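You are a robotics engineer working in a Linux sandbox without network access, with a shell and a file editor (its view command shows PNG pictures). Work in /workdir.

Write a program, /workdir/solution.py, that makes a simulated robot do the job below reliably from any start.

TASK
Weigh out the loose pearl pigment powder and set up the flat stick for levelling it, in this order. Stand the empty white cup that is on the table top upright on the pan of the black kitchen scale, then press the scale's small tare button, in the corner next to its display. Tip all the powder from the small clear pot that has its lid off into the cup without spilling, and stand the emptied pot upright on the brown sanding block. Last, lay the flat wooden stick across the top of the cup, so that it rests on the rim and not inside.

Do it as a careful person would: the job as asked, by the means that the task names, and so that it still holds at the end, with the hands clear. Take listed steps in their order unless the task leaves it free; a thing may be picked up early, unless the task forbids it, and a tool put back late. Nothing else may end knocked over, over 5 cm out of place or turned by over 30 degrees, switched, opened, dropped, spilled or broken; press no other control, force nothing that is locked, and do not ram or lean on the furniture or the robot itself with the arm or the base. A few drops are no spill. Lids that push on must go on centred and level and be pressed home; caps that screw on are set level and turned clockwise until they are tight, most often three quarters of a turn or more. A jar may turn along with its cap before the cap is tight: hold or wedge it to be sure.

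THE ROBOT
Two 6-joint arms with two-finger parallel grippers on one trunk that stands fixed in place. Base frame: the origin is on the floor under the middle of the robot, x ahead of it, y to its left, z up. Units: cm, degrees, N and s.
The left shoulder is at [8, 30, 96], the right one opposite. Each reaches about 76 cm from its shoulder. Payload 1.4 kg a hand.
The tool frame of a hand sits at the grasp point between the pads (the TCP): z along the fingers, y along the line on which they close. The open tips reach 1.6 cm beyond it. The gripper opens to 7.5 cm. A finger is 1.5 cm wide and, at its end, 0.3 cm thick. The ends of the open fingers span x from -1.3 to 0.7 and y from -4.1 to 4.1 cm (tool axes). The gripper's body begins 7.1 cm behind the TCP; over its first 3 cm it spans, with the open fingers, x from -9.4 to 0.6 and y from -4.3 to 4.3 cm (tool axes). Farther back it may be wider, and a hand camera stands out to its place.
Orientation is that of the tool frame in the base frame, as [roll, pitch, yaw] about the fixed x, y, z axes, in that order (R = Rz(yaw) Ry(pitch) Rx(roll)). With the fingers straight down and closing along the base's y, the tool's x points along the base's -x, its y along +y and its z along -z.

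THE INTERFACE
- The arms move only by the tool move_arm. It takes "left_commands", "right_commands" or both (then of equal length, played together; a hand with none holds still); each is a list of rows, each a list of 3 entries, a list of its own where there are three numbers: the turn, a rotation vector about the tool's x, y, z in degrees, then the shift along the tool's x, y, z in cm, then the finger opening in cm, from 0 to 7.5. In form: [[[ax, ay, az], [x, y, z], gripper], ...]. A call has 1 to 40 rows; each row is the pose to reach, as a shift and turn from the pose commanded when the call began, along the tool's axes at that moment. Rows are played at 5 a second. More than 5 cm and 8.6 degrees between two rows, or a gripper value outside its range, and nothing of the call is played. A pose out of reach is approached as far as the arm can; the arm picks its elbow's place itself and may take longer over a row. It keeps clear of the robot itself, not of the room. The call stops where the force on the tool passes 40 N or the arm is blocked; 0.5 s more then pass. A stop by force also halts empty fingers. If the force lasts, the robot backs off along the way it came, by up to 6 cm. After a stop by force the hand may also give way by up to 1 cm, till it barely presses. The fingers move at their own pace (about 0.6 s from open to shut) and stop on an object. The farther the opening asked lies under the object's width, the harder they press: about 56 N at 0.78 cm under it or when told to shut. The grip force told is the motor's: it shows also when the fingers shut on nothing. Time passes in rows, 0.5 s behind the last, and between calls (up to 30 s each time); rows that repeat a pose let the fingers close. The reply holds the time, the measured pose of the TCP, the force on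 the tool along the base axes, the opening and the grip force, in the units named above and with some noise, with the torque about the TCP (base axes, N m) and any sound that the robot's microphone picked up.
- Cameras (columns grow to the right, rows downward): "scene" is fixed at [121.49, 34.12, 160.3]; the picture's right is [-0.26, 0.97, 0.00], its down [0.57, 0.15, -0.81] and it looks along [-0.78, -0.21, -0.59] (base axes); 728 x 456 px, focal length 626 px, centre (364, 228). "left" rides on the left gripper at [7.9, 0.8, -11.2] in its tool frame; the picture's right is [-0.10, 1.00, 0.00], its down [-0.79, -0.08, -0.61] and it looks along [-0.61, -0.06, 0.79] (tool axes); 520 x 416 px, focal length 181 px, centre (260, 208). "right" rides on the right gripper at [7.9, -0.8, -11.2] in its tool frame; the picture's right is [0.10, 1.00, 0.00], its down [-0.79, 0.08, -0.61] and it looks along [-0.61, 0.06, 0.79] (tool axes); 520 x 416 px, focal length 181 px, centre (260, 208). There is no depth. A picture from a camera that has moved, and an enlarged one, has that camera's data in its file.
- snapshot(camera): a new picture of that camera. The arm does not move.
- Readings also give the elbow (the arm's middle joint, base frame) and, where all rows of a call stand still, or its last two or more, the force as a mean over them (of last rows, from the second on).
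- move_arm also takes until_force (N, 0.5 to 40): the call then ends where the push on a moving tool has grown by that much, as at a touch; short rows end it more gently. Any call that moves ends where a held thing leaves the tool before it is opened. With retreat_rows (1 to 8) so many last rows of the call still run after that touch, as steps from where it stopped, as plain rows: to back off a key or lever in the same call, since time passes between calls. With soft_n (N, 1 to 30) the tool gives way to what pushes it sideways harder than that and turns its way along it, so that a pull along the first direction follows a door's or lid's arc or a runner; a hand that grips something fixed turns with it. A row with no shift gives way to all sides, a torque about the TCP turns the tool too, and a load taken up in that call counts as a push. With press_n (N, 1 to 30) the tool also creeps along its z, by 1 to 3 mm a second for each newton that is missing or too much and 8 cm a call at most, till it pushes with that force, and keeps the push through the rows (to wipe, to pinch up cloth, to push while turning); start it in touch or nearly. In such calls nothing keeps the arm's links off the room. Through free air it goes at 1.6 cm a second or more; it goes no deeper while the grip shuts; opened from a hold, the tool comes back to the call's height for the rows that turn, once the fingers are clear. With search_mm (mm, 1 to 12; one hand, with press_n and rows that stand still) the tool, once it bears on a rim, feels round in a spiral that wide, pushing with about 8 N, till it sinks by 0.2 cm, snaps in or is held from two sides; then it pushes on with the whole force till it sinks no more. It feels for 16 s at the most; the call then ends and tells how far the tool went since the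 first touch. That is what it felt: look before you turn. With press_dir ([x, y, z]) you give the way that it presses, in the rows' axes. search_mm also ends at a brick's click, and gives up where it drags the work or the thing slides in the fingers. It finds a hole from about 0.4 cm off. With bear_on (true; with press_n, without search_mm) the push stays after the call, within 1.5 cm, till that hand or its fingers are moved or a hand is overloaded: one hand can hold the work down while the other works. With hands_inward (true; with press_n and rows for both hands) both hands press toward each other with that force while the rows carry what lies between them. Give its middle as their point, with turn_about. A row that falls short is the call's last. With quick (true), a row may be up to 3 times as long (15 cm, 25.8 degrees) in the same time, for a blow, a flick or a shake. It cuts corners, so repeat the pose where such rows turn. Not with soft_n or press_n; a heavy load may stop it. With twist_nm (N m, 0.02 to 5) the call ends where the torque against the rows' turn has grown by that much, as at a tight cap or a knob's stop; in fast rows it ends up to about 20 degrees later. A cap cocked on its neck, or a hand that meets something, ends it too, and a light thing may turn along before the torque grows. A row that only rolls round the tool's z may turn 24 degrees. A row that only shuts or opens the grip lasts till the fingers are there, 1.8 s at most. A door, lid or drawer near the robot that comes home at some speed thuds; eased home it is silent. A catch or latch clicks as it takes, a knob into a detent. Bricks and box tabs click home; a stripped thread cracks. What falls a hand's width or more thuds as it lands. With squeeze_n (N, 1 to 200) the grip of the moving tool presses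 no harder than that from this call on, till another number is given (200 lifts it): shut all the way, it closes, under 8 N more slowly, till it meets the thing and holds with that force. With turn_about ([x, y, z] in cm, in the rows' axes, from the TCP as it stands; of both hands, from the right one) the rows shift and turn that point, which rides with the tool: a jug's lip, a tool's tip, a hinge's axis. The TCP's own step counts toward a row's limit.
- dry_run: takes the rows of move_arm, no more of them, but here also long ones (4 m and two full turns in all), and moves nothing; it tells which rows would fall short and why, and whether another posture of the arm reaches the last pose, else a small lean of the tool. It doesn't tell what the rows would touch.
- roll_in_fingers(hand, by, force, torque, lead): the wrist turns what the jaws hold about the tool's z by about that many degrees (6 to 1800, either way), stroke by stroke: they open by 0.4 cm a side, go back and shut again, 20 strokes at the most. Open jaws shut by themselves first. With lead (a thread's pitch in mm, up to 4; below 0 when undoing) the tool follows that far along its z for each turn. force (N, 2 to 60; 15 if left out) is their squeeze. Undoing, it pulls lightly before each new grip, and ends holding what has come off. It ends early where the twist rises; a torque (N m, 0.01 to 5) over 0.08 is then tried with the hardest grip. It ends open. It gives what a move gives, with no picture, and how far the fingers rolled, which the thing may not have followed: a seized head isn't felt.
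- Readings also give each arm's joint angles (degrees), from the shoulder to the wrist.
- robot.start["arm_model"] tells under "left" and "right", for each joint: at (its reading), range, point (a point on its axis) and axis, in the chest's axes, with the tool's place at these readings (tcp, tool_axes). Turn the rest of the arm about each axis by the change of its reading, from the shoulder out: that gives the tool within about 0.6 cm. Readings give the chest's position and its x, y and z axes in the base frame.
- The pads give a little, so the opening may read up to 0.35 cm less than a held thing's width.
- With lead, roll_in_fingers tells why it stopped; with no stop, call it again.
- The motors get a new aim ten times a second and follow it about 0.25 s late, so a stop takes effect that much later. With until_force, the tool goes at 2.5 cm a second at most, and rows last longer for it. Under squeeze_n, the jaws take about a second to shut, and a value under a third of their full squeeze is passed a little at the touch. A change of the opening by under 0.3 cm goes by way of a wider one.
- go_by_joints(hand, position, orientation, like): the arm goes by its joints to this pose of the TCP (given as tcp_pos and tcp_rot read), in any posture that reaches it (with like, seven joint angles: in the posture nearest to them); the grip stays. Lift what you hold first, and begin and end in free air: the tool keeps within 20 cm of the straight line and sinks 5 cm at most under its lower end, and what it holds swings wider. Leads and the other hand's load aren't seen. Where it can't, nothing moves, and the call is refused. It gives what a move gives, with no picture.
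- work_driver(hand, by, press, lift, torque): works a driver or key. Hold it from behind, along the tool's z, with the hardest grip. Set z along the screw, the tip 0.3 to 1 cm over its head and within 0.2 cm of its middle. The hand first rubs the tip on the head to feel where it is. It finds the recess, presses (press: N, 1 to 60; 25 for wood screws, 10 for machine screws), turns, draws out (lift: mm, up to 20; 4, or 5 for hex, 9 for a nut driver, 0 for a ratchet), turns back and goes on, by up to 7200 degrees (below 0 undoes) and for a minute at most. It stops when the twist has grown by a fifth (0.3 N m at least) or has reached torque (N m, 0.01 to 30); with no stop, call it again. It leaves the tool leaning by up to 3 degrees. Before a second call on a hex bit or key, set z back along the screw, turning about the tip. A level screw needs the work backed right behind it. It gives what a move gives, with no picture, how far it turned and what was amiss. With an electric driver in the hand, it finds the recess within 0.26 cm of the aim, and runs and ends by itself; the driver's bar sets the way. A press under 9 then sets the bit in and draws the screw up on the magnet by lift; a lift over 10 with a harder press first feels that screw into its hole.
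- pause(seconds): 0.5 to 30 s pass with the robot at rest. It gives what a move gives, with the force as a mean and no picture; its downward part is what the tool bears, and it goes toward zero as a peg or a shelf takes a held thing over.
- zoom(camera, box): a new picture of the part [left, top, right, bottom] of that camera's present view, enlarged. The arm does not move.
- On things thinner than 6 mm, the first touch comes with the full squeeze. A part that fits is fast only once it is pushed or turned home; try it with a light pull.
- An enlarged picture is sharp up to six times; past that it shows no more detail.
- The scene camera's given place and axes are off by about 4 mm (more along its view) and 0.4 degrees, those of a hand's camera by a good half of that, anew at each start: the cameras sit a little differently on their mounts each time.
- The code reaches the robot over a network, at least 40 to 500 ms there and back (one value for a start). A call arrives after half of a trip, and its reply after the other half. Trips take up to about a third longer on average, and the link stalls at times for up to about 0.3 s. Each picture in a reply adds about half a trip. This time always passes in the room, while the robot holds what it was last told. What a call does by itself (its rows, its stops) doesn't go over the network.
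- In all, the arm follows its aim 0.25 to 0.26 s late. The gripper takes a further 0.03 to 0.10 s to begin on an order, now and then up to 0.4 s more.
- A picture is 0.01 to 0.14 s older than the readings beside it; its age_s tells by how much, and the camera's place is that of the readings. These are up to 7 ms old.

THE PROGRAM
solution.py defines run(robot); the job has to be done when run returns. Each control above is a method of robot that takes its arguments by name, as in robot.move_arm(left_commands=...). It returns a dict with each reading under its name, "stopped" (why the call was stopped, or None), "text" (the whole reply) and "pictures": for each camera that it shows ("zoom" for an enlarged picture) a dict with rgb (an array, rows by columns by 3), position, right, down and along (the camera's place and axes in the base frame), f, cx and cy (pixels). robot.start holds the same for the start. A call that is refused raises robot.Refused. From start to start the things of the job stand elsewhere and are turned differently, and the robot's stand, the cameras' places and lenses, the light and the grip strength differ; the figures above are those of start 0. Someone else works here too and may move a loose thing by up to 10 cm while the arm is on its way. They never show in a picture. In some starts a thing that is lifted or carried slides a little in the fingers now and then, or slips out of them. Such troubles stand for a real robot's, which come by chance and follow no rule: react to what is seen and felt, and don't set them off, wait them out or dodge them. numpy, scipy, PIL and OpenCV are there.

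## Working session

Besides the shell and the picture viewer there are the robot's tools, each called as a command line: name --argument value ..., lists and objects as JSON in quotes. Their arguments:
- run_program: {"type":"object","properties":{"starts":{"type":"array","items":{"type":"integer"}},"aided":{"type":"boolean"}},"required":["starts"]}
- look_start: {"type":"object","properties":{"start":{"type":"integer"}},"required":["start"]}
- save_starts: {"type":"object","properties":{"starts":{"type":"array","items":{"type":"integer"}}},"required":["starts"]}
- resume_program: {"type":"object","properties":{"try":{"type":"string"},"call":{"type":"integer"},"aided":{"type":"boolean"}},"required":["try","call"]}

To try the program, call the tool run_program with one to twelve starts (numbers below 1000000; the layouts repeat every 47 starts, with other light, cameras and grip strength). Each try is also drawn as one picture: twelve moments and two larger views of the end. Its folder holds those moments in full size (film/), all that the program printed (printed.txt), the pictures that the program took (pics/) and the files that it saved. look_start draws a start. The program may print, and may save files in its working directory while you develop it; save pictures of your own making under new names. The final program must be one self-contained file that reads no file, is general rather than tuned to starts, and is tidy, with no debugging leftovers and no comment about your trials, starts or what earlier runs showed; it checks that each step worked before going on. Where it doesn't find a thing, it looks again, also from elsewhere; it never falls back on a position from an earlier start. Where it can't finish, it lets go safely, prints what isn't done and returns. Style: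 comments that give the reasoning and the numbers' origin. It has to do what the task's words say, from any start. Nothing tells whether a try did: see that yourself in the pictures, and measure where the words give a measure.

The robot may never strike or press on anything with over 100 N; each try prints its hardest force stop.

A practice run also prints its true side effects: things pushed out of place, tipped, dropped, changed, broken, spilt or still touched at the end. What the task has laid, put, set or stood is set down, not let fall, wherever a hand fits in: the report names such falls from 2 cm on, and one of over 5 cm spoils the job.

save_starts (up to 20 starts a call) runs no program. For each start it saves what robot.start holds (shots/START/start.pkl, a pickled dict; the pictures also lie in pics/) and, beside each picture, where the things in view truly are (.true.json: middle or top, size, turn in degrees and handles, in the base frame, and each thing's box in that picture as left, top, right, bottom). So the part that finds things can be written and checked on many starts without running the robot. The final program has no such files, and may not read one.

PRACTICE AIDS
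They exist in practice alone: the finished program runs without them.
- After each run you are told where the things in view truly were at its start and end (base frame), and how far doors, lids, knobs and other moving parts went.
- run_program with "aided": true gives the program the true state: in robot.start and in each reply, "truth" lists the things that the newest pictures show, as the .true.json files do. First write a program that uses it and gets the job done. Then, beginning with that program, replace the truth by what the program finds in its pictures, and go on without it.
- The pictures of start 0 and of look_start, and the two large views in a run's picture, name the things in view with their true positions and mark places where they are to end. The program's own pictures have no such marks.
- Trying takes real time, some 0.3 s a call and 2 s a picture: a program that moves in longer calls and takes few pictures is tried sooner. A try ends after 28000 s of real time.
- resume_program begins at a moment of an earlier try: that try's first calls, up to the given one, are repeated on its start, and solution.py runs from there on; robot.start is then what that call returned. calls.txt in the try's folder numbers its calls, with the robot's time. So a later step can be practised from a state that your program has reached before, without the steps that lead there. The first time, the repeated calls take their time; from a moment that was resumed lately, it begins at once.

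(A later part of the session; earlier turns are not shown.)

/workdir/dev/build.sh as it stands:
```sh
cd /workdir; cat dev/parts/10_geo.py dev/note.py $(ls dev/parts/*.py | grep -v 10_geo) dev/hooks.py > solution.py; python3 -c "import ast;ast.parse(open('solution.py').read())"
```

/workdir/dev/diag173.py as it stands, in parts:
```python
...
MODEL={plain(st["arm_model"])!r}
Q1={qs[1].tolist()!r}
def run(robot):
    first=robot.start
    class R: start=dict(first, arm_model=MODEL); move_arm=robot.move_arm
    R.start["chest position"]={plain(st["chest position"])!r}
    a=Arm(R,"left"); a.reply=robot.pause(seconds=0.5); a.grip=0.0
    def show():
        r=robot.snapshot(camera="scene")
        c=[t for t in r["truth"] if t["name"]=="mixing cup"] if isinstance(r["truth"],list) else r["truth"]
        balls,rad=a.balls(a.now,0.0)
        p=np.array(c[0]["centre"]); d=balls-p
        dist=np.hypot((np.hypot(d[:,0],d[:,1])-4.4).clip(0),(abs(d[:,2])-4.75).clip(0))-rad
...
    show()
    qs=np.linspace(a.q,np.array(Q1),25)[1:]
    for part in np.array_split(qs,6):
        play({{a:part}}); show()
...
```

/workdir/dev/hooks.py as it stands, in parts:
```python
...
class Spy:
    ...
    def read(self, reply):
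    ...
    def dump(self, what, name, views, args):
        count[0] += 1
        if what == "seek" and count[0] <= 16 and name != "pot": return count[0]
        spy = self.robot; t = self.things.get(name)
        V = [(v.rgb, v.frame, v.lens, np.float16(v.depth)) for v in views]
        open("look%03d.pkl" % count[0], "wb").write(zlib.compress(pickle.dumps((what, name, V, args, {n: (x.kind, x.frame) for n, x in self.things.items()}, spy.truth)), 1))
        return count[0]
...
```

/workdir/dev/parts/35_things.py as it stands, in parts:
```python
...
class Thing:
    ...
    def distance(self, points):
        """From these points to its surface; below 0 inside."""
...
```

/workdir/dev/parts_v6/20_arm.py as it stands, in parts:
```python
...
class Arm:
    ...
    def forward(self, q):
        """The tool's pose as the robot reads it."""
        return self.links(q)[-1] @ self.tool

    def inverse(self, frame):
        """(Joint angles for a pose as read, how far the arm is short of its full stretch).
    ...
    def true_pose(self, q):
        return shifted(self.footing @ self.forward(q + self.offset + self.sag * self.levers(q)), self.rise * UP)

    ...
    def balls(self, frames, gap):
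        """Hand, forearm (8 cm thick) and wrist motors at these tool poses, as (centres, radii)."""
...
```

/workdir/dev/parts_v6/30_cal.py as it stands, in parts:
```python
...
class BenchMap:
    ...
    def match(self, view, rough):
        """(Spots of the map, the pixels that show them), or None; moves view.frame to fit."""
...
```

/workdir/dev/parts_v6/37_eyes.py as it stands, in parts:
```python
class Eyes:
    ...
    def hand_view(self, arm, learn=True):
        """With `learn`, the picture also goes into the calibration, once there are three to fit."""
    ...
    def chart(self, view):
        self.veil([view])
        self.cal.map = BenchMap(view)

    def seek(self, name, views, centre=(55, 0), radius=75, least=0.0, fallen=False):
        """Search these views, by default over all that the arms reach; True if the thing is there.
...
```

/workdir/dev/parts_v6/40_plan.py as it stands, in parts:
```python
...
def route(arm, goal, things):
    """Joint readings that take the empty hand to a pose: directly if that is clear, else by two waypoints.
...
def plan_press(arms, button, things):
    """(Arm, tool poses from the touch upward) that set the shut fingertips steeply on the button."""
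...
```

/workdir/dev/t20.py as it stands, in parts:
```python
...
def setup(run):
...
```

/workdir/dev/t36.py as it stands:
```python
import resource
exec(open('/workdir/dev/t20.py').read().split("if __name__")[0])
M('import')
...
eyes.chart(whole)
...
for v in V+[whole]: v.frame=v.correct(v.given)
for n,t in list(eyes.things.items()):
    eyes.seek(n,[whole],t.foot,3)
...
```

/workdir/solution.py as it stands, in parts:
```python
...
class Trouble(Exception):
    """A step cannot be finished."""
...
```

resume_program --try "037_start173" --call 71 --aided true

```text
start 173: the program ran to its end; ended at 195 s after 14 calls; force stops 0; side effects: none; picture: runs/040_start173/film.png
truly, at the start (base frame, cm): mixing cup middle [71.9, 23.4, 94.7], turned -82.0 degrees; kitchen scale pan top [57.8, 8.4, 91.8], turned -90.0 degrees; kitchen scale tare button middle [47.4, 2.9, 91.9], slid to -0.0 (shut 0.0, open 0.2); pearl pigment pot middle [60.4, -9.3, 104.0], turned 82.0 degrees; sanding block middle [62.3, -24.2, 91.5], turned 93.0 degrees; stir stick middle [53.0, 33.4, 101.9], turned -105.0 degrees; gloss paint tin middle [53.0, 33.4, 95.9], turned -90.0 degrees; lid middle [47.0, -8.6, 90.5], turned -90.0 degrees; kitchen scale middle [56.0, 8.4, 90.9], turned -90.0 degrees; gloss paint tin middle [60.0, -8.6, 95.9], turned -90.0 degrees; glove drawer middle [61.4, -5.5, 76.5], slid to 0.0 (shut 0.0, open 38.0); clamp drawer middle [61.5, 55.2, 76.5], slid to 0.0 (shut 0.0, open 38.0); mixing drawer middle [61.5, -56.8, 76.5], slid to 0.0 (shut 0.0, open 38.0)
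truly, at the end (base frame, cm): mixing cup middle [57.6, 8.2, 96.5], turned -83.0 degrees; kitchen scale pan top [57.8, 8.4, 91.8], turned -90.0 degrees; kitchen scale tare button middle [47.4, 2.9, 91.9], slid to -0.0 (shut 0.0, open 0.2); pearl pigment pot middle [60.4, -9.3, 104.0], turned 82.0 degrees; sanding block middle [62.3, -24.2, 91.5], turned 93.0 degrees; stir stick middle [53.0, 33.4, 101.9], turned -105.0 degrees; kitchen scale middle [56.0, 8.4, 90.9], turned -90.0 degrees; lid middle [47.0, -8.6, 90.5], turned -90.0 degrees; gloss paint tin middle [60.0, -8.6, 95.9], turned -90.0 degrees; glove drawer middle [61.4, -5.5, 76.5], slid to 0.0 (shut 0.0, open 38.0); gloss paint tin middle [53.0, 33.4, 95.9], turned -90.0 degrees
truly, parts that move: kitchen scale tare button slides from 0 (shut) to 2 (open) mm: -0 at the start, -0 to -0 on the way, -0 at the end; glove drawer slides from 0 (shut) to 380 (open) mm: 0 at the start, 0 to 0 on the way, 0 at the end; clamp drawer slides from 0 (shut) to 380 (open) mm: 0 at the start, 0 to 0 on the way, 0 at the end; mixing drawer slides from 0 (shut) to 380 (open) mm: 0 at the start, 0 to 0 on the way, 0 at the end
184.8 cup [57.6, 8.2, 96.5] -83.0 tcp [ 53.8  10.7 106.5] clear 3.9
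186.5 cup [57.6, 8.2, 96.5] -83.0 tcp [ 52.9   9.2 105. ] clear 2.3
188.2 cup [57.6, 8.2, 96.5] -83.0 tcp [ 51.8   7.9 103. ] clear 0.7
189.9 cup [57.6, 8.2, 96.5] -83.0 tcp [ 50.8   6.6 101.4] clear 1.2
191.6 cup [57.6, 8.2, 96.5] -83.0 tcp [ 49.6   5.4 100. ] clear 2.5
193.4 cup [57.6, 8.2, 96.5] -83.0 tcp [48.4  4.3 98.9] clear 3.4
195.1 cup [57.6, 8.2, 96.5] -83.0 tcp [47.1  3.  97.8] clear 4.4
```

```bash
cd /workdir && cat dev/hooks.py | head -70; cat dev/note.py
```

```text
import pickle, zlib, traceback, time
class Spy:
    KIND = {'mixing cup':'cup','pearl pigment pot':'pot','gloss paint tin':'tin','sanding block':'block','stir stick':'stick','kitchen scale':'scale','lid':'lid'}
    def __init__(self, robot):
        self.robot, self.start, self.truth, self.n, self.clock, self.Refused = robot, robot.start, {}, 0, 0, robot.Refused
        self.read(robot.start)
    def read(self, reply):
        self.clock = reply.get("clock", self.clock)
        if "heard" in reply["text"]: note("  ", reply["text"][reply["text"].index("heard"):][:80])
        for t in reply.get("truth") or []:
            k = self.KIND.get(t["name"])
            if not k or t["centre"][0] > 88: continue
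            if k == "tin": k += "L" if t["centre"][1] > self.truth.get("scale", [[0, 10]])[0][1] else "R"
            new = (np.array(t["centre"]), t["foot_top_z"], t["yaw"], t["tilt"])
            if k in self.truth and k[:3] != "tin" and (np.linalg.norm(new[0] - self.truth[k][0]) > 0.15 or abs(new[3] - self.truth[k][3]) > 1):
                note("    TRUTH", k, *new)
            self.truth[k] = new
    def __getattr__(self, name):
        def call(**k):
            self.n += 1
            r = getattr(self.robot, name)(**k); self.read(r); return r
        return call
def hook():
    seek, in_hand, look = Eyes.seek, Eyes.in_hand, Eyes.look
    count = [0]
    def dump(self, what, name, views, args):
        count[0] += 1
        if what == "seek" and count[0] <= 16 and name != "pot": return count[0]
        spy = self.robot; t = self.things.get(name)
        V = [(v.rgb, v.frame, v.lens, np.float16(v.depth)) for v in views]
        open("look%03d.pkl" % count[0], "wb").write(zlib.compress(pickle.dumps((what, name, V, args, {n: (x.kind, x.frame) for n, x in self.things.items()}, spy.truth)), 1))
        return count[0]
    def err(self, name, t):
        T = self.robot.truth.get(name)
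        return (t.foot + t.top) / 2 - T[0] if T and t else ""
    def seek2(self, name, views, *a, **k):
        r = seek(self, name, views, *a, **k)
        note("     #%d call %d t=%.0f err" % (dump(self, "seek", name, views, a), self.robot.n, self.robot.clock), err(self, name, self.things.get(name)))
        return r
    def look2(self, name, views):
        old = self.things[name].frame
        r = look(self, name, views)
        note("     #%d call %d t=%.0f %s err" % (dump(self, "seek", name, views, (old[:3, 3], 12, old)), self.robot.n, self.robot.clock, r), err(self, name, self.things.get(name)))
        return r
    Eyes.look = look2
    def in_hand2(self, name, expected, tool, views):
        r = in_hand(self, name, expected, tool, views)
        note("     #%d call %d t=%.0f err" % (dump(self, "hand", name, views, (expected, r and r.frame, tool)), self.robot.n, self.robot.clock), err(self, name, r), "expected err", err(self, name, Thing(name, expected)))
        return r
    Eyes.seek, Eyes.in_hand = seek2, in_hand2
hook()
_run = run
def run(robot):
    try:
        _run(Spy(robot))
    except Exception:
        note(traceback.format_exc()); print(traceback.format_exc()[-300:])
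    note("END cpu", time.process_time(), "MB", __import__("resource").getrusage(0).ru_maxrss // 1000)

np.set_printoptions(linewidth=220, suppress=True, precision=2)
def note(*a):
    with open("log.txt", "a") as f:
        print(*a, file=f)
```

```bash
cd /workdir && python3 - <<'E'
import sys; sys.path.insert(0,'dev')
s=open('dev/hooks.py').read()
s=s.replace("""self.read(r); return r""","""self.read(r)
            with open("rows.pkl", "ab") as f: pickle.dump((self.n, name, k, {a: b for a, b in r.items() if a != "pictures"}), f)
            return r""")
open('dev/hooks.py','w').write(s)
E
sh dev/build.sh && cat >> solution.py <<'E'
Job.pour = lambda self: (_ for _ in ()).throw(Trouble("diagnosis only"))
E
```

```text
(no output)
```

run_program --starts '[173]' --aided true

```text
start 173: the program ran to its end; ended at 211 s after 80 calls; force stops 0; side effects: none; picture: runs/041_start173/film.png
truly, at the start (base frame, cm): mixing cup middle [71.9, 23.4, 94.7], turned -82.0 degrees; kitchen scale pan top [57.8, 8.4, 91.8], turned -90.0 degrees; kitchen scale tare button middle [47.4, 2.9, 91.9], slid to -0.0 (shut 0.0, open 0.2); pearl pigment pot middle [60.4, -9.3, 104.0], turned 82.0 degrees; sanding block middle [62.3, -24.2, 91.5], turned 93.0 degrees; stir stick middle [53.0, 33.4, 101.9], turned -105.0 degrees; gloss paint tin middle [53.0, 33.4, 95.9], turned -90.0 degrees; lid middle [47.0, -8.6, 90.5], turned -90.0 degrees; kitchen scale middle [56.0, 8.4, 90.9], turned -90.0 degrees; gloss paint tin middle [60.0, -8.6, 95.9], turned -90.0 degrees; glove drawer middle [61.4, -5.5, 76.5], slid to 0.0 (shut 0.0, open 38.0); clamp drawer middle [61.5, 55.2, 76.5], slid to 0.0 (shut 0.0, open 38.0); mixing drawer middle [61.5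, -56.8, 76.5], slid to 0.0 (shut 0.0, open 38.0)
truly, at the end (base frame, cm): mixing cup middle [57.6, 7.9, 96.5], turned -96.0 degrees; kitchen scale pan top [57.8, 8.4, 91.8], turned -90.0 degrees; kitchen scale tare button middle [47.4, 2.9, 91.9], slid to -0.0 (shut 0.0, open 0.2); pearl pigment pot middle [60.4, -9.3, 104.0], turned 82.0 degrees; sanding block middle [62.3, -24.2, 91.5], turned 93.0 degrees; stir stick middle [53.0, 33.4, 101.9], turned -105.0 degrees
truly, parts that move: kitchen scale tare button slides from 0 (shut) to 2 (open) mm: -0 at the start, -0 to 0.9 on the way, -0 at the end; glove drawer slides from 0 (shut) to 380 (open) mm: 0 at the start, 0 to 0 on the way, 0 at the end; clamp drawer slides from 0 (shut) to 380 (open) mm: 0 at the start, 0 to 0 on the way, 0 at the end; mixing drawer slides from 0 (shut) to 380 (open) mm: 0 at the start, 0 to 0 on the way, 0 at the end
Stopped: diagnosis only. Not done: tipping the powder into the cup, standing the pot on the block, laying the stick across the cup, the last check.
```

```bash
cd /workdir && cut -c1-170 runs/041_start173/log.txt | grep -v "^cal " | awk '/#17 /{p=1} p' | head -60; sed -n 60,80p runs/041_start173/calls.txt
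```

```text
     #17 call 52 t=152 True err [-0.17 -0.11  0.05]
  settle [-0.11 -0.01  0.3 ] [ 0.08  0.15 -0.14] [  8.72  51.54  43.25  32.96 118.8   23.9 ] [0.6, -0.9, 2.5]
  settled [-0.04  0.05 -0.09] 
far cup [71.63 23.34 90.  ] 0.21 near 0.21
look cup [71.62 23.33 90.  ] 0.21 outline 0.31 rise 0.21999999999999997
     #18 call 57 t=158 True err [-0.28 -0.07  0.05]
  settled [0.06 0.   0.13] 
    TRUTH cup [71.4 23.3 94.8] [89.8, 99.8] -98.0 3
gap 0.76
    TRUTH cup [70.9 23.5 97.4] [92.4, 102.5] -98.0 3
in hand cup [70.63 23.55 92.73] [-0.26  0.56  0.02] [1.89 0.63 0.01] 0.26
     #19 call 61 t=164 err [-0.11 -0.07  0.07] expected err [ 0.27 -0.32  0.05]
left behind False
release False 0
    TRUTH cup [57.7  8.6 99.4] [94.4, 104.3] -97.0 3
far scale [55.8   8.17 90.  ] 0.46 near 0.46
look scale [55.8   8.17 90.  ] 0.46 outline 0.46 rise 0.0
     #20 call 64 t=171 True err [-0.2  -0.23  0.  ]
in hand cup [57.8   8.76 94.53] [0.32 0.17 0.28] [ 0.56 -2.97  0.03] 0.35
     #21 call 64 t=171 err [-0.06 -0.05 -0.13] expected err [-0.07 -0.19 -0.4 ]
release False 0
    TRUTH cup [57.4  7.9 98.4] [93.5, 103.3] -97.0 2
  settled [-0.16  0.01  0.25] 
    TRUTH cup [57.7  7.9 96.8] [92.0, 101.7] -97.0 2
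  settled [ 0.15 -0.   -0.09] 
    TRUTH cup [57.6  7.9 96.5] [91.8, 101.3] -96.0 0
far cup [57.4   7.81 91.8 ] 0.38 near 0.38
look cup [57.4   7.82 91.8 ] 0.38 outline 0.43 rise 0.0
     #22 call 70 t=180 True err [-0.2  -0.08  0.05]
plan 1.0 left of 2
route left [0.   3.26] [2.74 3.96]
far scale [55.77  8.33 90.  ] 0.43 near 0.43
look scale [55.77  8.33 90.  ] 0.43 outline 0.45 rise 0.0
     #23 call 74 t=189 True err [-0.23 -0.07  0.  ]
far cup [57.45  7.94 91.8 ] 0.44 near 0.44
look cup [57.45  7.94 91.8 ] 0.44 outline 0.48 rise 0.0
     #24 call 74 t=189 True err [-0.15  0.04  0.05]
  settle [-0.08  0.12 -0.55] [ 0.11  0.91 -0.04] [33.37 44.04 51.85 65.   89.48 -4.09] [8.0, -4.6, 1.7]
  settled [ 0.04 -0.01  0.02] 
   heard: click
pressed [ 0.01 -0.08 -0.  ] True
Traceback (most recent call last):
  File "solution.py", line 1804, in run
    step()
    ~~~~^^
  File "solution.py", line 1876, in <lambda>
    Job.pour = lambda self: (_ for _ in ()).throw(Trouble("diagnosis only"))
                            ~~~~~~~~~~~~~~~~~~~~~^^^^^^^^^^^^^^^^^^^^^^^^^^^
  File "solution.py", line 1876, in <genexpr>
    Job.pour = lambda self: (_ for _ in ()).throw(Trouble("diagnosis only"))
<run_path>.Trouble: diagnosis only

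route left [0.11 3.39] [ 3.82 20.91]
END cpu 26.22017939 MB 317
60 164.3 s snapshot
61 164.5 s zoom
62 170.7 s move_arm
63 170.8 s snapshot
64 171.3 s zoom
65 173.9 s move_arm
66 175.6 s move_arm
67 177.4 s move_arm
68 179.9 s move_arm
69 180.0 s snapshot
70 180.3 s zoom
71 184.2 s move_arm
72 189.3 s move_arm
73 189.5 s snapshot
74 190.1 s zoom
75 193.9 s move_arm
76 194.8 s move_arm
77 196.7 s move_arm
78 199.2 s move_arm
79 207.9 s move_arm
80 211.0 s move_arm
```

resume_program --try "037_start173" --call 72 --aided true

```text
start 173: the program ran to its end; ended at 189 s after 0 calls; force stops 0; side effects: none; picture: runs/042_start173/film.png
truly, at the start (base frame, cm): mixing cup middle [71.9, 23.4, 94.7], turned -82.0 degrees; kitchen scale pan top [57.8, 8.4, 91.8], turned -90.0 degrees; kitchen scale tare button middle [47.4, 2.9, 91.9], slid to -0.0 (shut 0.0, open 0.2); pearl pigment pot middle [60.4, -9.3, 104.0], turned 82.0 degrees; sanding block middle [62.3, -24.2, 91.5], turned 93.0 degrees; stir stick middle [53.0, 33.4, 101.9], turned -105.0 degrees; gloss paint tin middle [53.0, 33.4, 95.9], turned -90.0 degrees; lid middle [47.0, -8.6, 90.5], turned -90.0 degrees; kitchen scale middle [56.0, 8.4, 90.9], turned -90.0 degrees; gloss paint tin middle [60.0, -8.6, 95.9], turned -90.0 degrees; glove drawer middle [61.4, -5.5, 76.5], slid to 0.0 (shut 0.0, open 38.0); clamp drawer middle [61.5, 55.2, 76.5], slid to 0.0 (shut 0.0, open 38.0); mixing drawer middle [61.5, -56.8, 76.5], slid to 0.0 (shut 0.0, open 38.0)
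truly, at the end (base frame, cm): mixing cup middle [52.9, 10.0, 96.5], turned -84.0 degrees; kitchen scale pan top [57.8, 8.4, 91.8], turned -90.0 degrees; kitchen scale tare button middle [47.4, 2.9, 91.9], slid to -0.0 (shut 0.0, open 0.2); pearl pigment pot middle [60.4, -9.3, 104.0], turned 82.0 degrees; sanding block middle [62.3, -24.2, 91.5], turned 93.0 degrees; stir stick middle [53.0, 33.4, 101.9], turned -105.0 degrees; kitchen scale middle [56.0, 8.4, 90.9], turned -90.0 degrees; lid middle [47.0, -8.6, 90.5], turned -90.0 degrees; gloss paint tin middle [60.0, -8.6, 95.9], turned -90.0 degrees; glove drawer middle [61.4, -5.5, 76.5], slid to 0.0 (shut 0.0, open 38.0); gloss paint tin middle [53.0, 33.4, 95.9], turned -90.0 degrees
truly, parts that move: kitchen scale tare button slides from 0 (shut) to 2 (open) mm: -0 at the start, -0 to -0 on the way, -0 at the end; glove drawer slides from 0 (shut) to 380 (open) mm: 0 at the start, 0 to 0 on the way, 0 at the end; clamp drawer slides from 0 (shut) to 380 (open) mm: 0 at the start, 0 to 0 on the way, 0 at the end; mixing drawer slides from 0 (shut) to 380 (open) mm: 0 at the start, 0 to 0 on the way, 0 at the end
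elf.eyes = Eyes(robot, self.arms)
                ~~~~^^^^^^^^^^^^^^^^^^
  File "solution.py", line 922, in __init__
    self.size = np.array(robot.start["pictures"]["scene"]["rgb"].shape[1::-1] * 2)  # width, height, twice
                         ~~~~~~~~~~~~~~~~~~~~~~~^^^^^^^^^
KeyError: 'scene'
```

```bash
cd /workdir && cat dev/t36.py; echo ------; cat dev/t34.py; grep -n "^cal" runs/037_start173/log.txt | cut -c1-420 | sed -n '14,19p'; grep -n "note(" dev/parts/40_plan.py dev/parts/30_cal.py
```

```text
import resource
exec(open('/workdir/dev/t20.py').read().split("if __name__")[0])
M('import')
arms,W,eyes,whole,files,load,allf=setup(sys.argv[1]); eyes.things.clear(); M('setup')
eyes.chart(whole); M('chart')
for n in "tin 1", "tin 2", "cup", "scale", "stick", "block", "lid", "pot": eyes.seek(n,[whole]); M(n)
eyes.chart(whole)
V=[eyes.hand_view(load(f)) for f in files[:18]]; M('cal')
for v in V+[whole]: v.frame=v.correct(v.given)
for n,t in list(eyes.things.items()):
    eyes.seek(n,[whole],t.foot,3)
    if not eyes.confirmed(n,V): del eyes.things[n]; M('no '+n); print(eyes.seek(n,V[::3]+[whole]),eyes.things[n].foot,eyes.things[n].score); M('again')
M('end'); print({k:(v.dtype,v.shape) for k,v in whole.maps.items()},whole.colour.dtype,V[0].colour.dtype)
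------
# scores of true and false places in the calibration views
exec(open('/workdir/dev/t20.py').read().split("if __name__")[0])
for run in sys.argv[1:]:
    arms,W,eyes,whole,files,load,allf=setup(run); T=dict(eyes.things); eyes.things.clear()
    eyes.chart(whole); t0=time.time()
    for n in "tin 1", "tin 2", "cup", "scale", "stick", "block", "lid", "pot": eyes.seek(n,[whole])
    eyes.chart(whole)
    nz=next(i for i,f in enumerate(allf) if 'zoom' in f)-1
    V=[eyes.hand_view(load(f)) for f in files[:min(nz,18)]]
    for v in V+[whole]: v.frame=v.correct(v.given)
    print(run,len(V),'missing',[n for n in T if n not in eyes.things])
    for n,t in list(eyes.things.items()):
        eyes.seek(n,[whole],t.foot,3); t=eyes.things[n]; eyes.veil(V,n)
        s=np.array([likeness(t.kind,t.frame[None],[v],0.3) for v in V])[...,0]
        err=min(np.linalg.norm(t.foot-w.foot) for w in W.values() if w.kind==t.kind)
        print('  %-6s err %5.1f scene %.2f hands sharp %.2f coarse %.2f shown %.1f'%(n,err,t.score,likeness(t.kind,t.frame[None],V)[0][0],*np.ravel(likeness(t.kind,t.frame[None],V,.3))),np.round(s[s[:,1]>.7,0],1))
49:cal [45, 63, 46, 38, 45, 47, 61, 51, 52, 46, 45, 47, 47, 62, 26, 44, 55, 37] [1.24 1.85 1.01 1.27 1.07 1.91 1.56 0.77 1.06 2.05 1.07 2.32 2.21 1.33 1.47 1.46 0.96 1.33]
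69:cal [45, 63, 46, 38, 45, 47, 61, 51, 52, 46, 45, 47, 47, 62, 26, 44, 55, 37, 50] [1.12 1.9  1.04 1.46 1.11 2.13 1.34 0.74 1.05 1.64 2.08 1.05 2.47 2.13 1.28 1.45 1.44 0.91 1.36]
84:cal [45, 63, 46, 38, 45, 47, 61, 51, 52, 46, 45, 47, 47, 62, 26, 44, 55, 37, 50, 21] [1.1  1.9  0.86 1.23 0.97 2.43 1.38 0.92 1.2  1.69 1.37 2.07 1.05 2.44 2.15 1.31 1.43 1.44 0.92 1.35]
98:cal [45, 63, 46, 38, 45, 47, 61, 51, 52, 46, 45, 47, 47, 62, 26, 44, 55, 37, 50, 21, 18] [1.18 1.68 0.91 1.37 0.99 2.5  1.56 0.95 1.17 1.66 1.13 1.58 2.06 1.04 2.41 2.19 1.34 1.42 1.43 0.92 1.34]
110:cal [45, 63, 46, 38, 45, 47, 61, 51, 52, 46, 45, 47, 47, 62, 26, 44, 55, 37, 50, 21, 18, 39] [1.32 1.55 0.93 1.41 1.01 2.44 1.76 1.08 1.17 1.69 1.09 1.35 1.99 2.07 1.04 2.44 2.18 1.34 1.39 1.42 0.91 1.34]
124:cal [45, 63, 46, 38, 45, 47, 61, 51, 52, 46, 45, 47, 47, 62, 26, 44, 55, 37, 50, 21, 18, 39, 41] [1.42 1.31 1.04 1.5  1.15 2.5  1.84 1.2  0.99 1.62 1.13 1.34 1.85 2.65 2.06 1.03 2.45 2.17 1.32 1.44 1.42 0.9  1.35]
dev/parts/40_plan.py:37:    note("plan", best[0], best[1].side, "of", len(plans))
dev/parts/40_plan.py:77:    note("route", arm.side, np.array([lack, least]), ends)
dev/parts/30_cal.py:143:            note("no match", arm.side)
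dev/parts/30_cal.py:175:        note("cal", [len(r["pixels"]) for r in self.records], np.linalg.norm(fit.fun[:-len(self.x)].reshape(-1, 6), axis=1))
```

```bash
cd /workdir && sed -n 1,45p dev/t20.py
```

```text
# offline replay of the calibration: python3 dev/t20.py RUN...
exec(open('/workdir/dev/load.py').read())
from PIL import Image
import os
def pic(f):
    d=json.load(open(f[:-4]+'.json')); d['rgb']=np.array(Image.open(f).convert('RGB')); return d
def setup(run):
    s=int(run.split('start')[1]); arms,W=world(s); st=arms[0].reply
    seats={}
    for a in arms:
        p=st['pictures'][a.side]; given=pose(Rotation.from_matrix(np.transpose([p[k] for k in('right','down','along')])).as_matrix(),p['position'])
        seats[a.side]=np.linalg.inv(a.forward(a.q))@given
    def setq(a,q):
        f=a.forward(q); a.reply=dict(a.reply); a.reply[a.side+'_tcp_pos']=f[:3,3]; a.reply[a.side+'_tcp_rot']=Rotation.from_matrix(f[:3,:3]).as_euler('xyz',degrees=True)
        J=np.zeros(7); J[JOINTS]=q; a.reply[a.side+'_joint angles']=J
    def park(a): setq(a,np.array([75.0*a.out*a.axes[0,2],-25,95,70,90,0]))
    files=sorted(glob.glob(f'/workdir/runs/{run}/pics/*.png')); files=[f for f in files if '/000_' not in f]
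    plain=pic(files.pop(0)) if 'scene' in files[0].split('/')[-1] else st['pictures']['scene']
    P=[pic(f) for f in files[:4]]
    class R:
        start=st
        def snapshot(self,camera): return {'pictures':{camera:self.p}}
    r=R(); eyes=Eyes(r,arms); eyes.things.update({k.replace('L',' 1').replace('R',' 2'):t for k,t in W.items()})
    for a in arms: park(a)
    whole=eyes.scene_view(mosaic(plain,P))
    def load(f):
        p=pic(f); a=arms['right' in f.split('/')[-1]]
        for b in arms: park(b)
        given=pose(Rotation.from_matrix(np.transpose([p[k] for k in('right','down','along')])).as_matrix(),p['position'])
        setq(a,a.inverse(given@np.linalg.inv(seats[a.side]))[0]); r.p=p; return a
    return arms,W,eyes,whole,[f for f in files[4:] if 'zoom' not in f],load,[f for f in files[4:]]
def true_scene(whole,W,eyes):
    """scene correction that puts the things where they truly are"""
    rows=[]
    for n,t in W.items():
        if n in('lid',): continue
        eyes.veil([whole],n.replace('L',' 1').replace('R',' 2'))
        f=search(t.kind,t.foot,4,[whole],[o for k,o in W.items() if k!=n],30)
        if f and f.score>.2: rows.append((t.at(t.size[2]*.6*UP),whole.project(f.at(t.size[2]*.6*UP))[0]))
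    X,p=map(np.array,zip(*rows))
    fit=least_squares(lambda x:np.r_[(whole.project(X,whole.given@nudge(x))[0]-p).ravel()/.6,x/Calibration.SCENE],np.zeros(6))
    return fit.x
if __name__=='__main__':
  for run in sys.argv[1:]:
    arms,W,eyes,whole,files,load,allf=setup(run)
```

```bash
cd /workdir && cat > dev/t40.py <<'E'
exec(open('/workdir/dev/t20.py').read().split("if __name__")[0])
import zlib
run='037_start173'
arms,W,eyes,whole,files,load,allf=setup(run); eyes.things.clear()
eyes.chart(whole)
for n in "tin 1", "tin 2", "cup", "scale", "stick", "block", "lid", "pot": eyes.seek(n,[whole])
eyes.chart(whole)
V=[eyes.hand_view(load(f)) for f in files[:18]]
for i in (18,21): eyes.hand_view(load(files[i]))
print([len(r['pixels']) for r in eyes.cal.records],[f[-12:] for f in files[18:25]])
things=pickle.loads(zlib.decompress(open(f'/workdir/runs/{run}/look022.pkl','rb').read()))[4]
things={k:Thing(*t) for k,t in things.items()}
a=load(files[22]); a.grip=0.0; a.rise=0
button=things['scale'].at(BUTTON)
arm,way=plan_press(arms,button,[t for k,t in things.items() if k!='scale'])
def note(*x): print(*x)
qs=route(a,way[-1],list(things.values()))
print('end q',qs[-1]); q0=a.q
rows=a.rows(qs)
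qq=a.inverse(rows)[0]
fr=a.true_pose(qq); pts,rad=a.balls(fr,0.0); d=things['cup'].distance(pts)-rad
for q,f,x in zip(qq,fr,d): print(q,f[:3,3],round(x.min(),1),x.argmin(),'spare',round(a.inverse(a.forward(q))[1],2))
pickle.dump((q0,qs,rows),open('/workdir/dev/r173.pkl','wb'))
E
python3 dev/t40.py
```

```text
[43, 63, 46, 38, 44, 47, 57, 51, 52, 46, 45, 47, 47, 62, 26, 45, 52, 37, 51, 21] ['068_left.png', '073_left.png', '078_left.png', '082_left.png', '089_left.png', '094_left.png', '100_left.png']
route left [0.   3.84] [3.35 4.07]
end q [33.56 45.82 40.57 73.56 89.77 -3.92]
[ 31.46  29.75  59.31  52.33 131.14  47.37] [ 53.89  10.6  106.06] 3.4 1 spare 4.02
[ 32.42  29.79  55.52  53.97 128.33  44.23] [ 53.47   9.12 107.73] 5.0 1 spare 3.39
[ 33.13  29.83  52.18  55.36 125.82  41.39] [ 53.06   7.97 109.23] 6.5 1 spare 2.87
[ 33.48  29.84  50.51  56.06 124.57  39.97] [ 52.82   7.42 109.98] 7.3 1 spare 2.63
[ 33.83  29.86  48.84  56.76 123.31  38.55] [ 52.56   6.87 110.74] 8.0 1 spare 2.4
[ 34.18  29.88  47.17  57.45 122.06  37.13] [ 52.27   6.35 111.5 ] 8.8 1 spare 2.18
[ 34.54  29.9   45.5   58.15 120.8   35.71] [ 51.97   5.84 112.26] 9.6 1 spare 1.97
[ 35.03  31.54  44.6   58.51 118.26  30.12] [ 51.8    4.93 111.05] 8.4 1 spare 1.86
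[ 35.53  32.7   43.71  58.88 115.71  24.54] [ 51.52   4.12 110.29] 7.8 1 spare 1.75
[ 36.03  33.87  42.81  59.25 113.17  18.96] [ 51.25   3.33 109.56] 7.3 1 spare 1.65
[ 36.52  35.03  41.91  59.61 110.62  13.37] [ 50.99   2.55 108.86] 7.0 1 spare 1.55
[ 37.02  36.19  41.02  59.98 108.08   7.79] [ 50.75   1.77 108.18] 6.8 1 spare 1.45
[ 37.51  37.36  40.12  60.35 105.53   2.21] [ 50.51   0.99 107.52] 6.8 1 spare 1.36
[ 36.4   38.86  40.12  62.59 102.85   1.14] [ 50.32   1.6  105.61] 5.3 1 spare 1.36
[ 35.78  40.36  40.12  64.84 100.18   0.07] [ 49.8    1.85 103.78] 4.8 3 spare 1.36
[35.16 41.87 40.12 67.08 97.5  -1.  ] [ 49.19   2.14 102.04] 4.8 3 spare 1.36
[34.54 43.37 40.11 69.33 94.82 -2.08] [ 48.51   2.47 100.4 ] 4.7 21 spare 1.36
[33.93 44.87 40.11 71.57 92.14 -3.15] [47.76  2.81 98.86] 4.2 27 spare 1.36
[33.68 45.47 40.11 72.47 91.07 -3.57] [47.45  2.95 98.27] 4.0 27 spare 1.36
[33.49 45.92 40.11 73.14 90.27 -3.9 ] [47.2   3.06 97.84] 3.9 27 spare 1.36
[33.37 46.22 40.11 73.59 89.73 -4.11] [47.04  3.13 97.56] 3.9 27 spare 1.36
[33.31 46.37 40.11 73.81 89.47 -4.22] [46.96  3.16 97.42] 3.8 27 spare 1.36
[33.31 46.37 40.11 73.81 89.47 -4.22] [46.96  3.16 97.42] 3.8 27 spare 1.36
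[33.31 46.37 40.11 73.81 89.47 -4.22] [46.96  3.16 97.42] 3.8 27 spare 1.36
```

```bash
cd /workdir && python3 - <<'E'
import pickle,numpy as np
s=open('dev/diag173.py').read()
s=s.replace("Q1={qs[1].tolist()!r}","QS={pickle.load(open('/workdir/dev/r173.pkl','rb'))[1].tolist()!r}")
s=s.replace("""    qs=np.linspace(a.q,np.array(Q1),25)[1:]
    for part in np.array_split(qs,6):""","""    for part in np.array_split(np.array(QS),PARTS):""")
s=s.replace("def run(robot):","PARTS={sys.argv[1]}\ndef run(robot):")
s=s.replace("a.reply=robot.pause(seconds=0.5);","")
open('dev/diag173b.py','w').write(s)
E
python3 dev/diag173b.py 5; tail -16 solution.py | cut -c1-200
```

```text
[array([ 31.46,  29.77,  59.28,  52.34, 131.14,  47.36]), array([33.55, 46.07, 40.1 , 73.98, 89.97, -3.89])]
PARTS=5
def run(robot):
    first=robot.start
    class R: start=dict(first, arm_model=MODEL); move_arm=robot.move_arm
    R.start["chest position"]=[-0.0, 0.01, 96.0]
    a=Arm(R,"left");  a.grip=0.0
    def show():
        r=robot.snapshot(camera="scene")
        c=[t for t in r["truth"] if t["name"]=="mixing cup"] if isinstance(r["truth"],list) else r["truth"]
        balls,rad=a.balls(a.now,0.0)
        p=np.array(c[0]["centre"]); d=balls-p
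        dist=np.hypot((np.hypot(d[:,0],d[:,1])-4.4).clip(0),(abs(d[:,2])-4.75).clip(0))-rad
        print(round(a.reply["clock"],1),"cup",c[0]["centre"],c[0]["yaw"],"tcp",np.round(a.now[:3,3],1),"clear",round(dist.min(),1))
    show()
    for part in np.array_split(np.array(QS),PARTS):
        play({a:part}); show()
```

resume_program --try "037_start173" --call 71 --aided true

```text
start 173: the program ran to its end; ended at 193 s after 11 calls; force stops 0; side effects: none; picture: runs/043_start173/film.png
truly, at the start (base frame, cm): mixing cup middle [71.9, 23.4, 94.7], turned -82.0 degrees; kitchen scale pan top [57.8, 8.4, 91.8], turned -90.0 degrees; kitchen scale tare button middle [47.4, 2.9, 91.9], slid to -0.0 (shut 0.0, open 0.2); pearl pigment pot middle [60.4, -9.3, 104.0], turned 82.0 degrees; sanding block middle [62.3, -24.2, 91.5], turned 93.0 degrees; stir stick middle [53.0, 33.4, 101.9], turned -105.0 degrees; gloss paint tin middle [53.0, 33.4, 95.9], turned -90.0 degrees; lid middle [47.0, -8.6, 90.5], turned -90.0 degrees; kitchen scale middle [56.0, 8.4, 90.9], turned -90.0 degrees; gloss paint tin middle [60.0, -8.6, 95.9], turned -90.0 degrees; glove drawer middle [61.4, -5.5, 76.5], slid to 0.0 (shut 0.0, open 38.0); clamp drawer middle [61.5, 55.2, 76.5], slid to 0.0 (shut 0.0, open 38.0); mixing drawer middle [61.5, -56.8, 76.5], slid to 0.0 (shut 0.0, open 38.0)
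truly, at the end (base frame, cm): mixing cup middle [52.9, 10.0, 96.5], turned -84.0 degrees; kitchen scale pan top [57.8, 8.4, 91.8], turned -90.0 degrees; kitchen scale tare button middle [47.4, 2.9, 91.9], slid to -0.0 (shut 0.0, open 0.2); pearl pigment pot middle [60.4, -9.3, 104.0], turned 82.0 degrees; sanding block middle [62.3, -24.2, 91.5], turned 93.0 degrees; stir stick middle [53.0, 33.4, 101.9], turned -105.0 degrees; kitchen scale middle [56.0, 8.4, 90.9], turned -90.0 degrees; lid middle [47.0, -8.6, 90.5], turned -90.0 degrees; gloss paint tin middle [60.0, -8.6, 95.9], turned -90.0 degrees; glove drawer middle [61.4, -5.5, 76.5], slid to 0.0 (shut 0.0, open 38.0); gloss paint tin middle [53.0, 33.4, 95.9], turned -90.0 degrees
truly, parts that move: kitchen scale tare button slides from 0 (shut) to 2 (open) mm: -0 at the start, -0 to -0 on the way, -0 at the end; glove drawer slides from 0 (shut) to 380 (open) mm: 0 at the start, 0 to 0 on the way, 0 at the end; clamp drawer slides from 0 (shut) to 380 (open) mm: 0 at the start, 0 to 0 on the way, 0 at the end; mixing drawer slides from 0 (shut) to 380 (open) mm: 0 at the start, 0 to 0 on the way, 0 at the end
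183.7 cup [57.6, 8.2, 96.5] -83.0 tcp [ 53.8  10.8 106.5] clear 3.9
186.0 cup [57.6, 8.2, 96.5] -83.0 tcp [ 51.8   5.2 111.9] clear 9.3
187.7 cup [57.6, 8.2, 96.5] -83.0 tcp [ 51.1   2.4 108.9] clear 7.2
189.4 cup [52.9, 10.0, 96.5] -84.0 tcp [ 49.6   1.9 102.7] clear 3.8
191.1 cup [52.9, 10.0, 96.5] -84.0 tcp [47.1  3.2 97.9] clear 2.4
192.8 cup [52.9, 10.0, 96.5] -84.0 tcp [47.1  3.2 97.9] clear 2.3
```

```bash
cd /workdir && cat > dev/t41.py <<'E'
import glob,re,numpy as np
for d in sorted(glob.glob('/workdir/runs/0*_start*')):
    try: L=open(d+'/log.txt').read().split('\n')
    except: continue
    if int(d.split('/')[-1][:3])<20: continue
    last={}
    for l in L:
        m=re.match(r'(look|in hand) (\w+) \[([^\]]*)\]',l)
        s=re.match(r'seek (\w+) \[\(array\(\[([^\]]*)\]',l)
        if s: last[s[1]]=np.array([float(x) for x in s[2].split(',')]); continue
        if not m: continue
        p=np.array([float(x) for x in m[3].split()])
        if m[1]=='in hand': last[m[2]]=None; continue
        if last.get(m[2]) is not None and np.linalg.norm(p-last[m[2]])>2: print(d.split('/')[-1],m[2],last[m[2]],p,l[-40:])
        last[m[2]]=p
E
python3 dev/t41.py; cat dev/force.py; grep -n "" dev/parts/90_job.py | sed -n '/def bring/,/def tare/p'
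```

```text
024_start26 cup [59.94  5.84 91.8 ] [62.64  3.56 94.6 ]   3.56 94.6 ] 0.22 outline 0.33 rise 0.0
024_start26 cup [62.98  3.45 94.6 ] [65.04  4.05 94.6 ]   4.05 94.6 ] 0.23 outline 0.31 rise 0.0
024_start26 cup [65.04  4.05 94.6 ] [79.47  0.25 92.8 ]   0.25 92.8 ] 0.29 outline 0.34 rise 0.0
024_start7 pot [47.03 -7.99 90.  ] [ 53.11 -19.68  92.8 ] 9.68  92.8 ] 0.47 outline 0.49 rise 0.66
025_start89 cup [76.22  6.88 90.  ] [70.62 15.22 90.  ]  15.22 90.  ] 0.22 outline 0.22 rise 0.0
026_start89 cup [75.24  7.36 90.  ] [72.64 16.32 90.  ]  16.32 90.  ] 0.21 outline 0.21 rise 0.0
031_start48 cup [ 36.61 -67.9   90.  ] [ 29.27 -14.6   95.7 ] 4.6   95.7 ] -0.12 outline 0.02 rise 0.0
031_start48 cup [ 36.45 -68.01  90.  ] [ 29.12 -14.96  95.7 ] 12 outline 0.05 rise 0.21999999999999997
031_start70 cup [ 42.04 -47.12  90.  ] [41.57 23.   95.89] 23.   95.89] -0.17 outline 0.03 rise 0.0
031_start89 cup [ 86.48 -21.17  90.  ] [64.94 11.9  92.64] 08 outline 0.02 rise 0.21999999999999997
031_start89 cup [ 85.09 -21.03  90.  ] [65.1  11.5  92.64] 11.5  92.64] -0.06 outline 0.03 rise 0.0
031_start89 cup [ 86.01 -21.54  90.  ] [65.1  11.51 92.64] 7 outline 0.03 rise -0.22000000000000003
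031_start89 cup [ 86.07 -21.49  90.  ] [65.25 11.51 92.64]  11.51 92.64] -0.1 outline 0.04 rise 0.0
031_start89 cup [ 86.52 -24.55  90.  ] [65.23 11.52 92.64] 11.52 92.64] -0.11 outline 0.03 rise 0.0
031_start89 cup [ 86.53 -24.56  90.  ] [65.39 11.45 92.64] 11.45 92.64] -0.06 outline 0.04 rise 0.0
031_start89 cup [ 86.69 -25.94  90.  ] [65.04 11.68 92.64] 09 outline 0.02 rise 0.21999999999999997
031_start93 cup [55.82 39.05 90.  ] [37.95 -5.56 95.1 ] 12 outline 0.06 rise 0.21999999999999997
031_start93 cup [55.49 38.7  90.  ] [37.84 -5.81 95.1 ] -5.81 95.1 ] -0.15 outline 0.04 rise 0.0
031_start93 cup [46.97 57.54 90.  ] [37.81 -5.82 95.1 ] 3 outline 0.06 rise -0.22000000000000003
036_start164 pot [ 60.7  -12.82 101.8 ] [ 64.75 -11.64 101.8 ] 11.64 101.8 ] 0.37 outline 0.37 rise 0.0
036_start164 pot [ 64.75 -11.64 101.8 ] [ 60.82 -12.77 101.8 ] 12.77 101.8 ] 0.25 outline 0.39 rise 0.0
037_start173 cup [57.44  8.07 91.8 ] [52.59 10.11 91.8 ]  10.11 91.8 ] 0.43 outline 0.48 rise 0.0
# usage: force.py START:KIND:FRACTION ...  -> appends a forced-drop hook to solution.py (development only)
import sys,json
S={}
for a in sys.argv[1:]:
    s,k,f=a.split(':')
    t=[t for t in json.load(open(f'/workdir/shots/{int(s)%47}/pics/000_scene.true.json'))['things'] if t['name']=='mixing cup'][0]
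    S[tuple(t['centre'][:2])]=(k,eval(f))
open('/workdir/solution.py','a').write('''

FORCE = %r
def force():
    carry, init = Job.carry, Job.__init__
    def init2(self, robot):
        init(self, robot)
        c = robot.truth["cup"][0][:2]
        self.force = next((v for k, v in FORCE.items() if np.linalg.norm(c - k) < 0.3), None)
        note("FORCE", self.force)
    def carry2(self, poses):
        if self.force and len(poses) > 8:
            k, f = self.force
            if k == self.name or (self.name == "pot" and (k == "full" or k == "empty" and self.emptied and abs(self.way[0][2, 2]) > 0.35)):
                self.force = None
                carry(self, poses[:int(f * len(poses))])
                self.arm.fingers(self.grip.opening, 2)
                self.arm.fingers(0, 3, 20)
                raise Lost()
        carry(self, poses)
    prepare = Job.prepare
    def prepare2(self):
        prepare(self)
        if self.force and self.force[0].startswith("shift"):
            (k, f), self.force = self.force, None
            t = self.things[k[5:]]
            self.things[k[5:]] = Thing(t.kind, shifted(t.frame @ pose(about(2, f[2])), (f[0], f[1], 0)))
    Job.carry, Job.__init__, Job.prepare = carry2, init2, prepare2
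force()
'''%S)
310:    def bring(self, name, target, point, done):
311:        """Move a thing to a point of another one, until a look at it shows `done(thing, target)`."""
312:        def spot():
313:            return self.things[target].at(point)
314:
315:        def then(arm, thing, grip, way):
316:            return plan_put(arm, thing, grip, way, spot(), self.others(name))[0]
317:
318:        def step():
319:            if target == "block" and self.things[name].lies:
320:                self.raise_pot()
321:            self.take(name, USES[name], then)
322:            self.put(spot, target)
323:            return done(self.see(name, self.arm), self.things[target])
324:
325:        self.attempt(step, "the %s does not stay on the %s" % (name, target))
326:
327:    def raise_pot(self):
328:        """Stand a pot that is down on the bench on a free tin, where a level hand has room for its camera."""
329:        tins = [name for name, thing in self.things.items()
330:                if thing.kind == "tin" and thing.distance(self.things["stick"].foot) > 2]
331:        if not tins:
332:            raise Trouble("there is nothing high to stand the pot on")
333:        self.bring("pot", tins[0], SIZES["tin"][2] * UP, pot_on)
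334:
335:    # The steps.
336:
337:    def place_cup(self):
338:        self.bring("cup", "scale", PAN, lambda cup, scale: cup_on_pan(cup, scale, 2.0))
339:
340:    def restore_cup(self):
341:        """Stand the cup on the pan again if it or the scale has been moved; True if that was needed."""
342:        cup = self.things["cup"]
343:        if cup_on_pan(cup, self.things["scale"]) or cup_on_pan(cup, self.see("scale")):
344:            return False
345:        self.place_cup()
346:        return True
347:
348:    def tare(self):
```

```bash
cd /workdir && cat dev/ed.py && grep -n "" dev/parts/90_job.py | sed -n '/def put(self/,/def put_back/p;/def tip(self/,/def give_up/p'
```

```text
def sub(p,a,b):
    p='/workdir/dev/parts/'+p if '/' not in p else p
    s=open(p).read(); assert s.count(a)==1,(p,a,s.count(a)); open(p,'w').write(s.replace(a,b))
254:    def put(self, spot, target):
255:        """Stand the held thing on `spot()`, a place that moves with the thing named `target`."""
256:        arm, name = self.arm, self.name
257:        for _ in range(4):
258:            self.carry(self.plan_release(spot())[0])
259:            if self.arrived(target):
260:                break
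261:        else:
262:            raise Hindered()
263:        carry, release, thing = self.plan_release(spot())
264:        # Aim 2 mm high: to let a thing down by that much is gentler than to press it on its stand.
265:        goal, above = (shifted(release[0], height * UP) for height in (0.2, 1.4))
266:        if np.linalg.norm(turn_of(np.linalg.inv(goal) @ arm.now)) > 15:
267:            self.carry(carry)
268:        self.carry(line(arm.now, above))
269:        arm.settle(above, 0.4)
270:        arm.go(goal, step=0.35, within=0.3)
271:        self.name, self.things[name] = None, thing
272:        self.withdraw(arm, self.grip, release)
273:
274:    def put_back(self):
390:    def tip(self):
391:        """Take the pot, turn it upside down over the cup and stand it back; True if it is empty."""
392:        if self.restore_cup() and not self.tipped:
393:            self.tare()
394:        if self.things["pot"].foot[2] < BENCH + 8:
395:            self.raise_pot()
396:        self.take("pot", ["pour"], lambda *plan: self.plan_tipping(*plan)[0])
397:        for _ in range(4):
398:            self.carry(self.ready_to_tip()[0])
399:            if self.arrived("cup"):
400:                break
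401:        else:
402:            raise Hindered()
403:        poses = self.ready_to_tip()[1]
404:        self.tipped = True
405:        # From 70 degrees on at a third of the pace, so that the powder trickles; then rock out what clings.
406:        slowly = [blend(a, b, 3) for a, b in zip(poses[7:], poses[8:])]
407:        self.carry(np.concatenate([line(self.arm.now, poses[0]), poses[1:8]] + slowly))
408:        self.carry(poses[[-2, -3, -2, -1, -1] * 2])
409:        self.emptied, before = upside_down_over(self.things["pot"], self.things["cup"]), self.way
410:        note("tipped", len(poses) * 10 - 10, (self.arm.now - poses[-1])[:3, 3], self.emptied)
411:        self.carry(poses[::-1])
412:        # The pot was where the readings put it only if it still sits in the fingers as it did.
413:        self.arrived("pot")
414:        self.emptied = self.emptied and not slid(before, self.way)
415:        self.put_back()
416:        self.see("pot", self.arm)
417:        return self.emptied
418:
419:    def pour(self):
420:        self.attempt(lambda: self.emptied or self.tip(), "the pot could not be emptied")
421:
422:    def place_pot(self):
423:        self.bring("pot", "block", SIZES["block"][2] * UP, pot_on)
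424:
425:    def place_stick(self):
426:        self.restore_cup()
427:        self.bring("stick", "cup", SIZES["cup"][2] * UP, stick_on_rim)
428:
429:    def finish(self):
430:        """With the hands clear, look at everything once more and put right what has not held."""
431:        for _ in range(3):
432:            self.park(self.arms)
433:            scale, cup, block, pot, stick = (self.see(name) for name in ("scale", "cup", "block", "pot", "stick"))
434:            if not pot_on(pot, block):
435:                self.place_pot()
436:            elif not stick_on_rim(stick, cup):
437:                self.place_stick()
438:            elif cup_on_pan(cup, scale, 4.0):
439:                return
440:        raise Trouble("the things do not stay as they were set")
441:
442:    def give_up(self):
```

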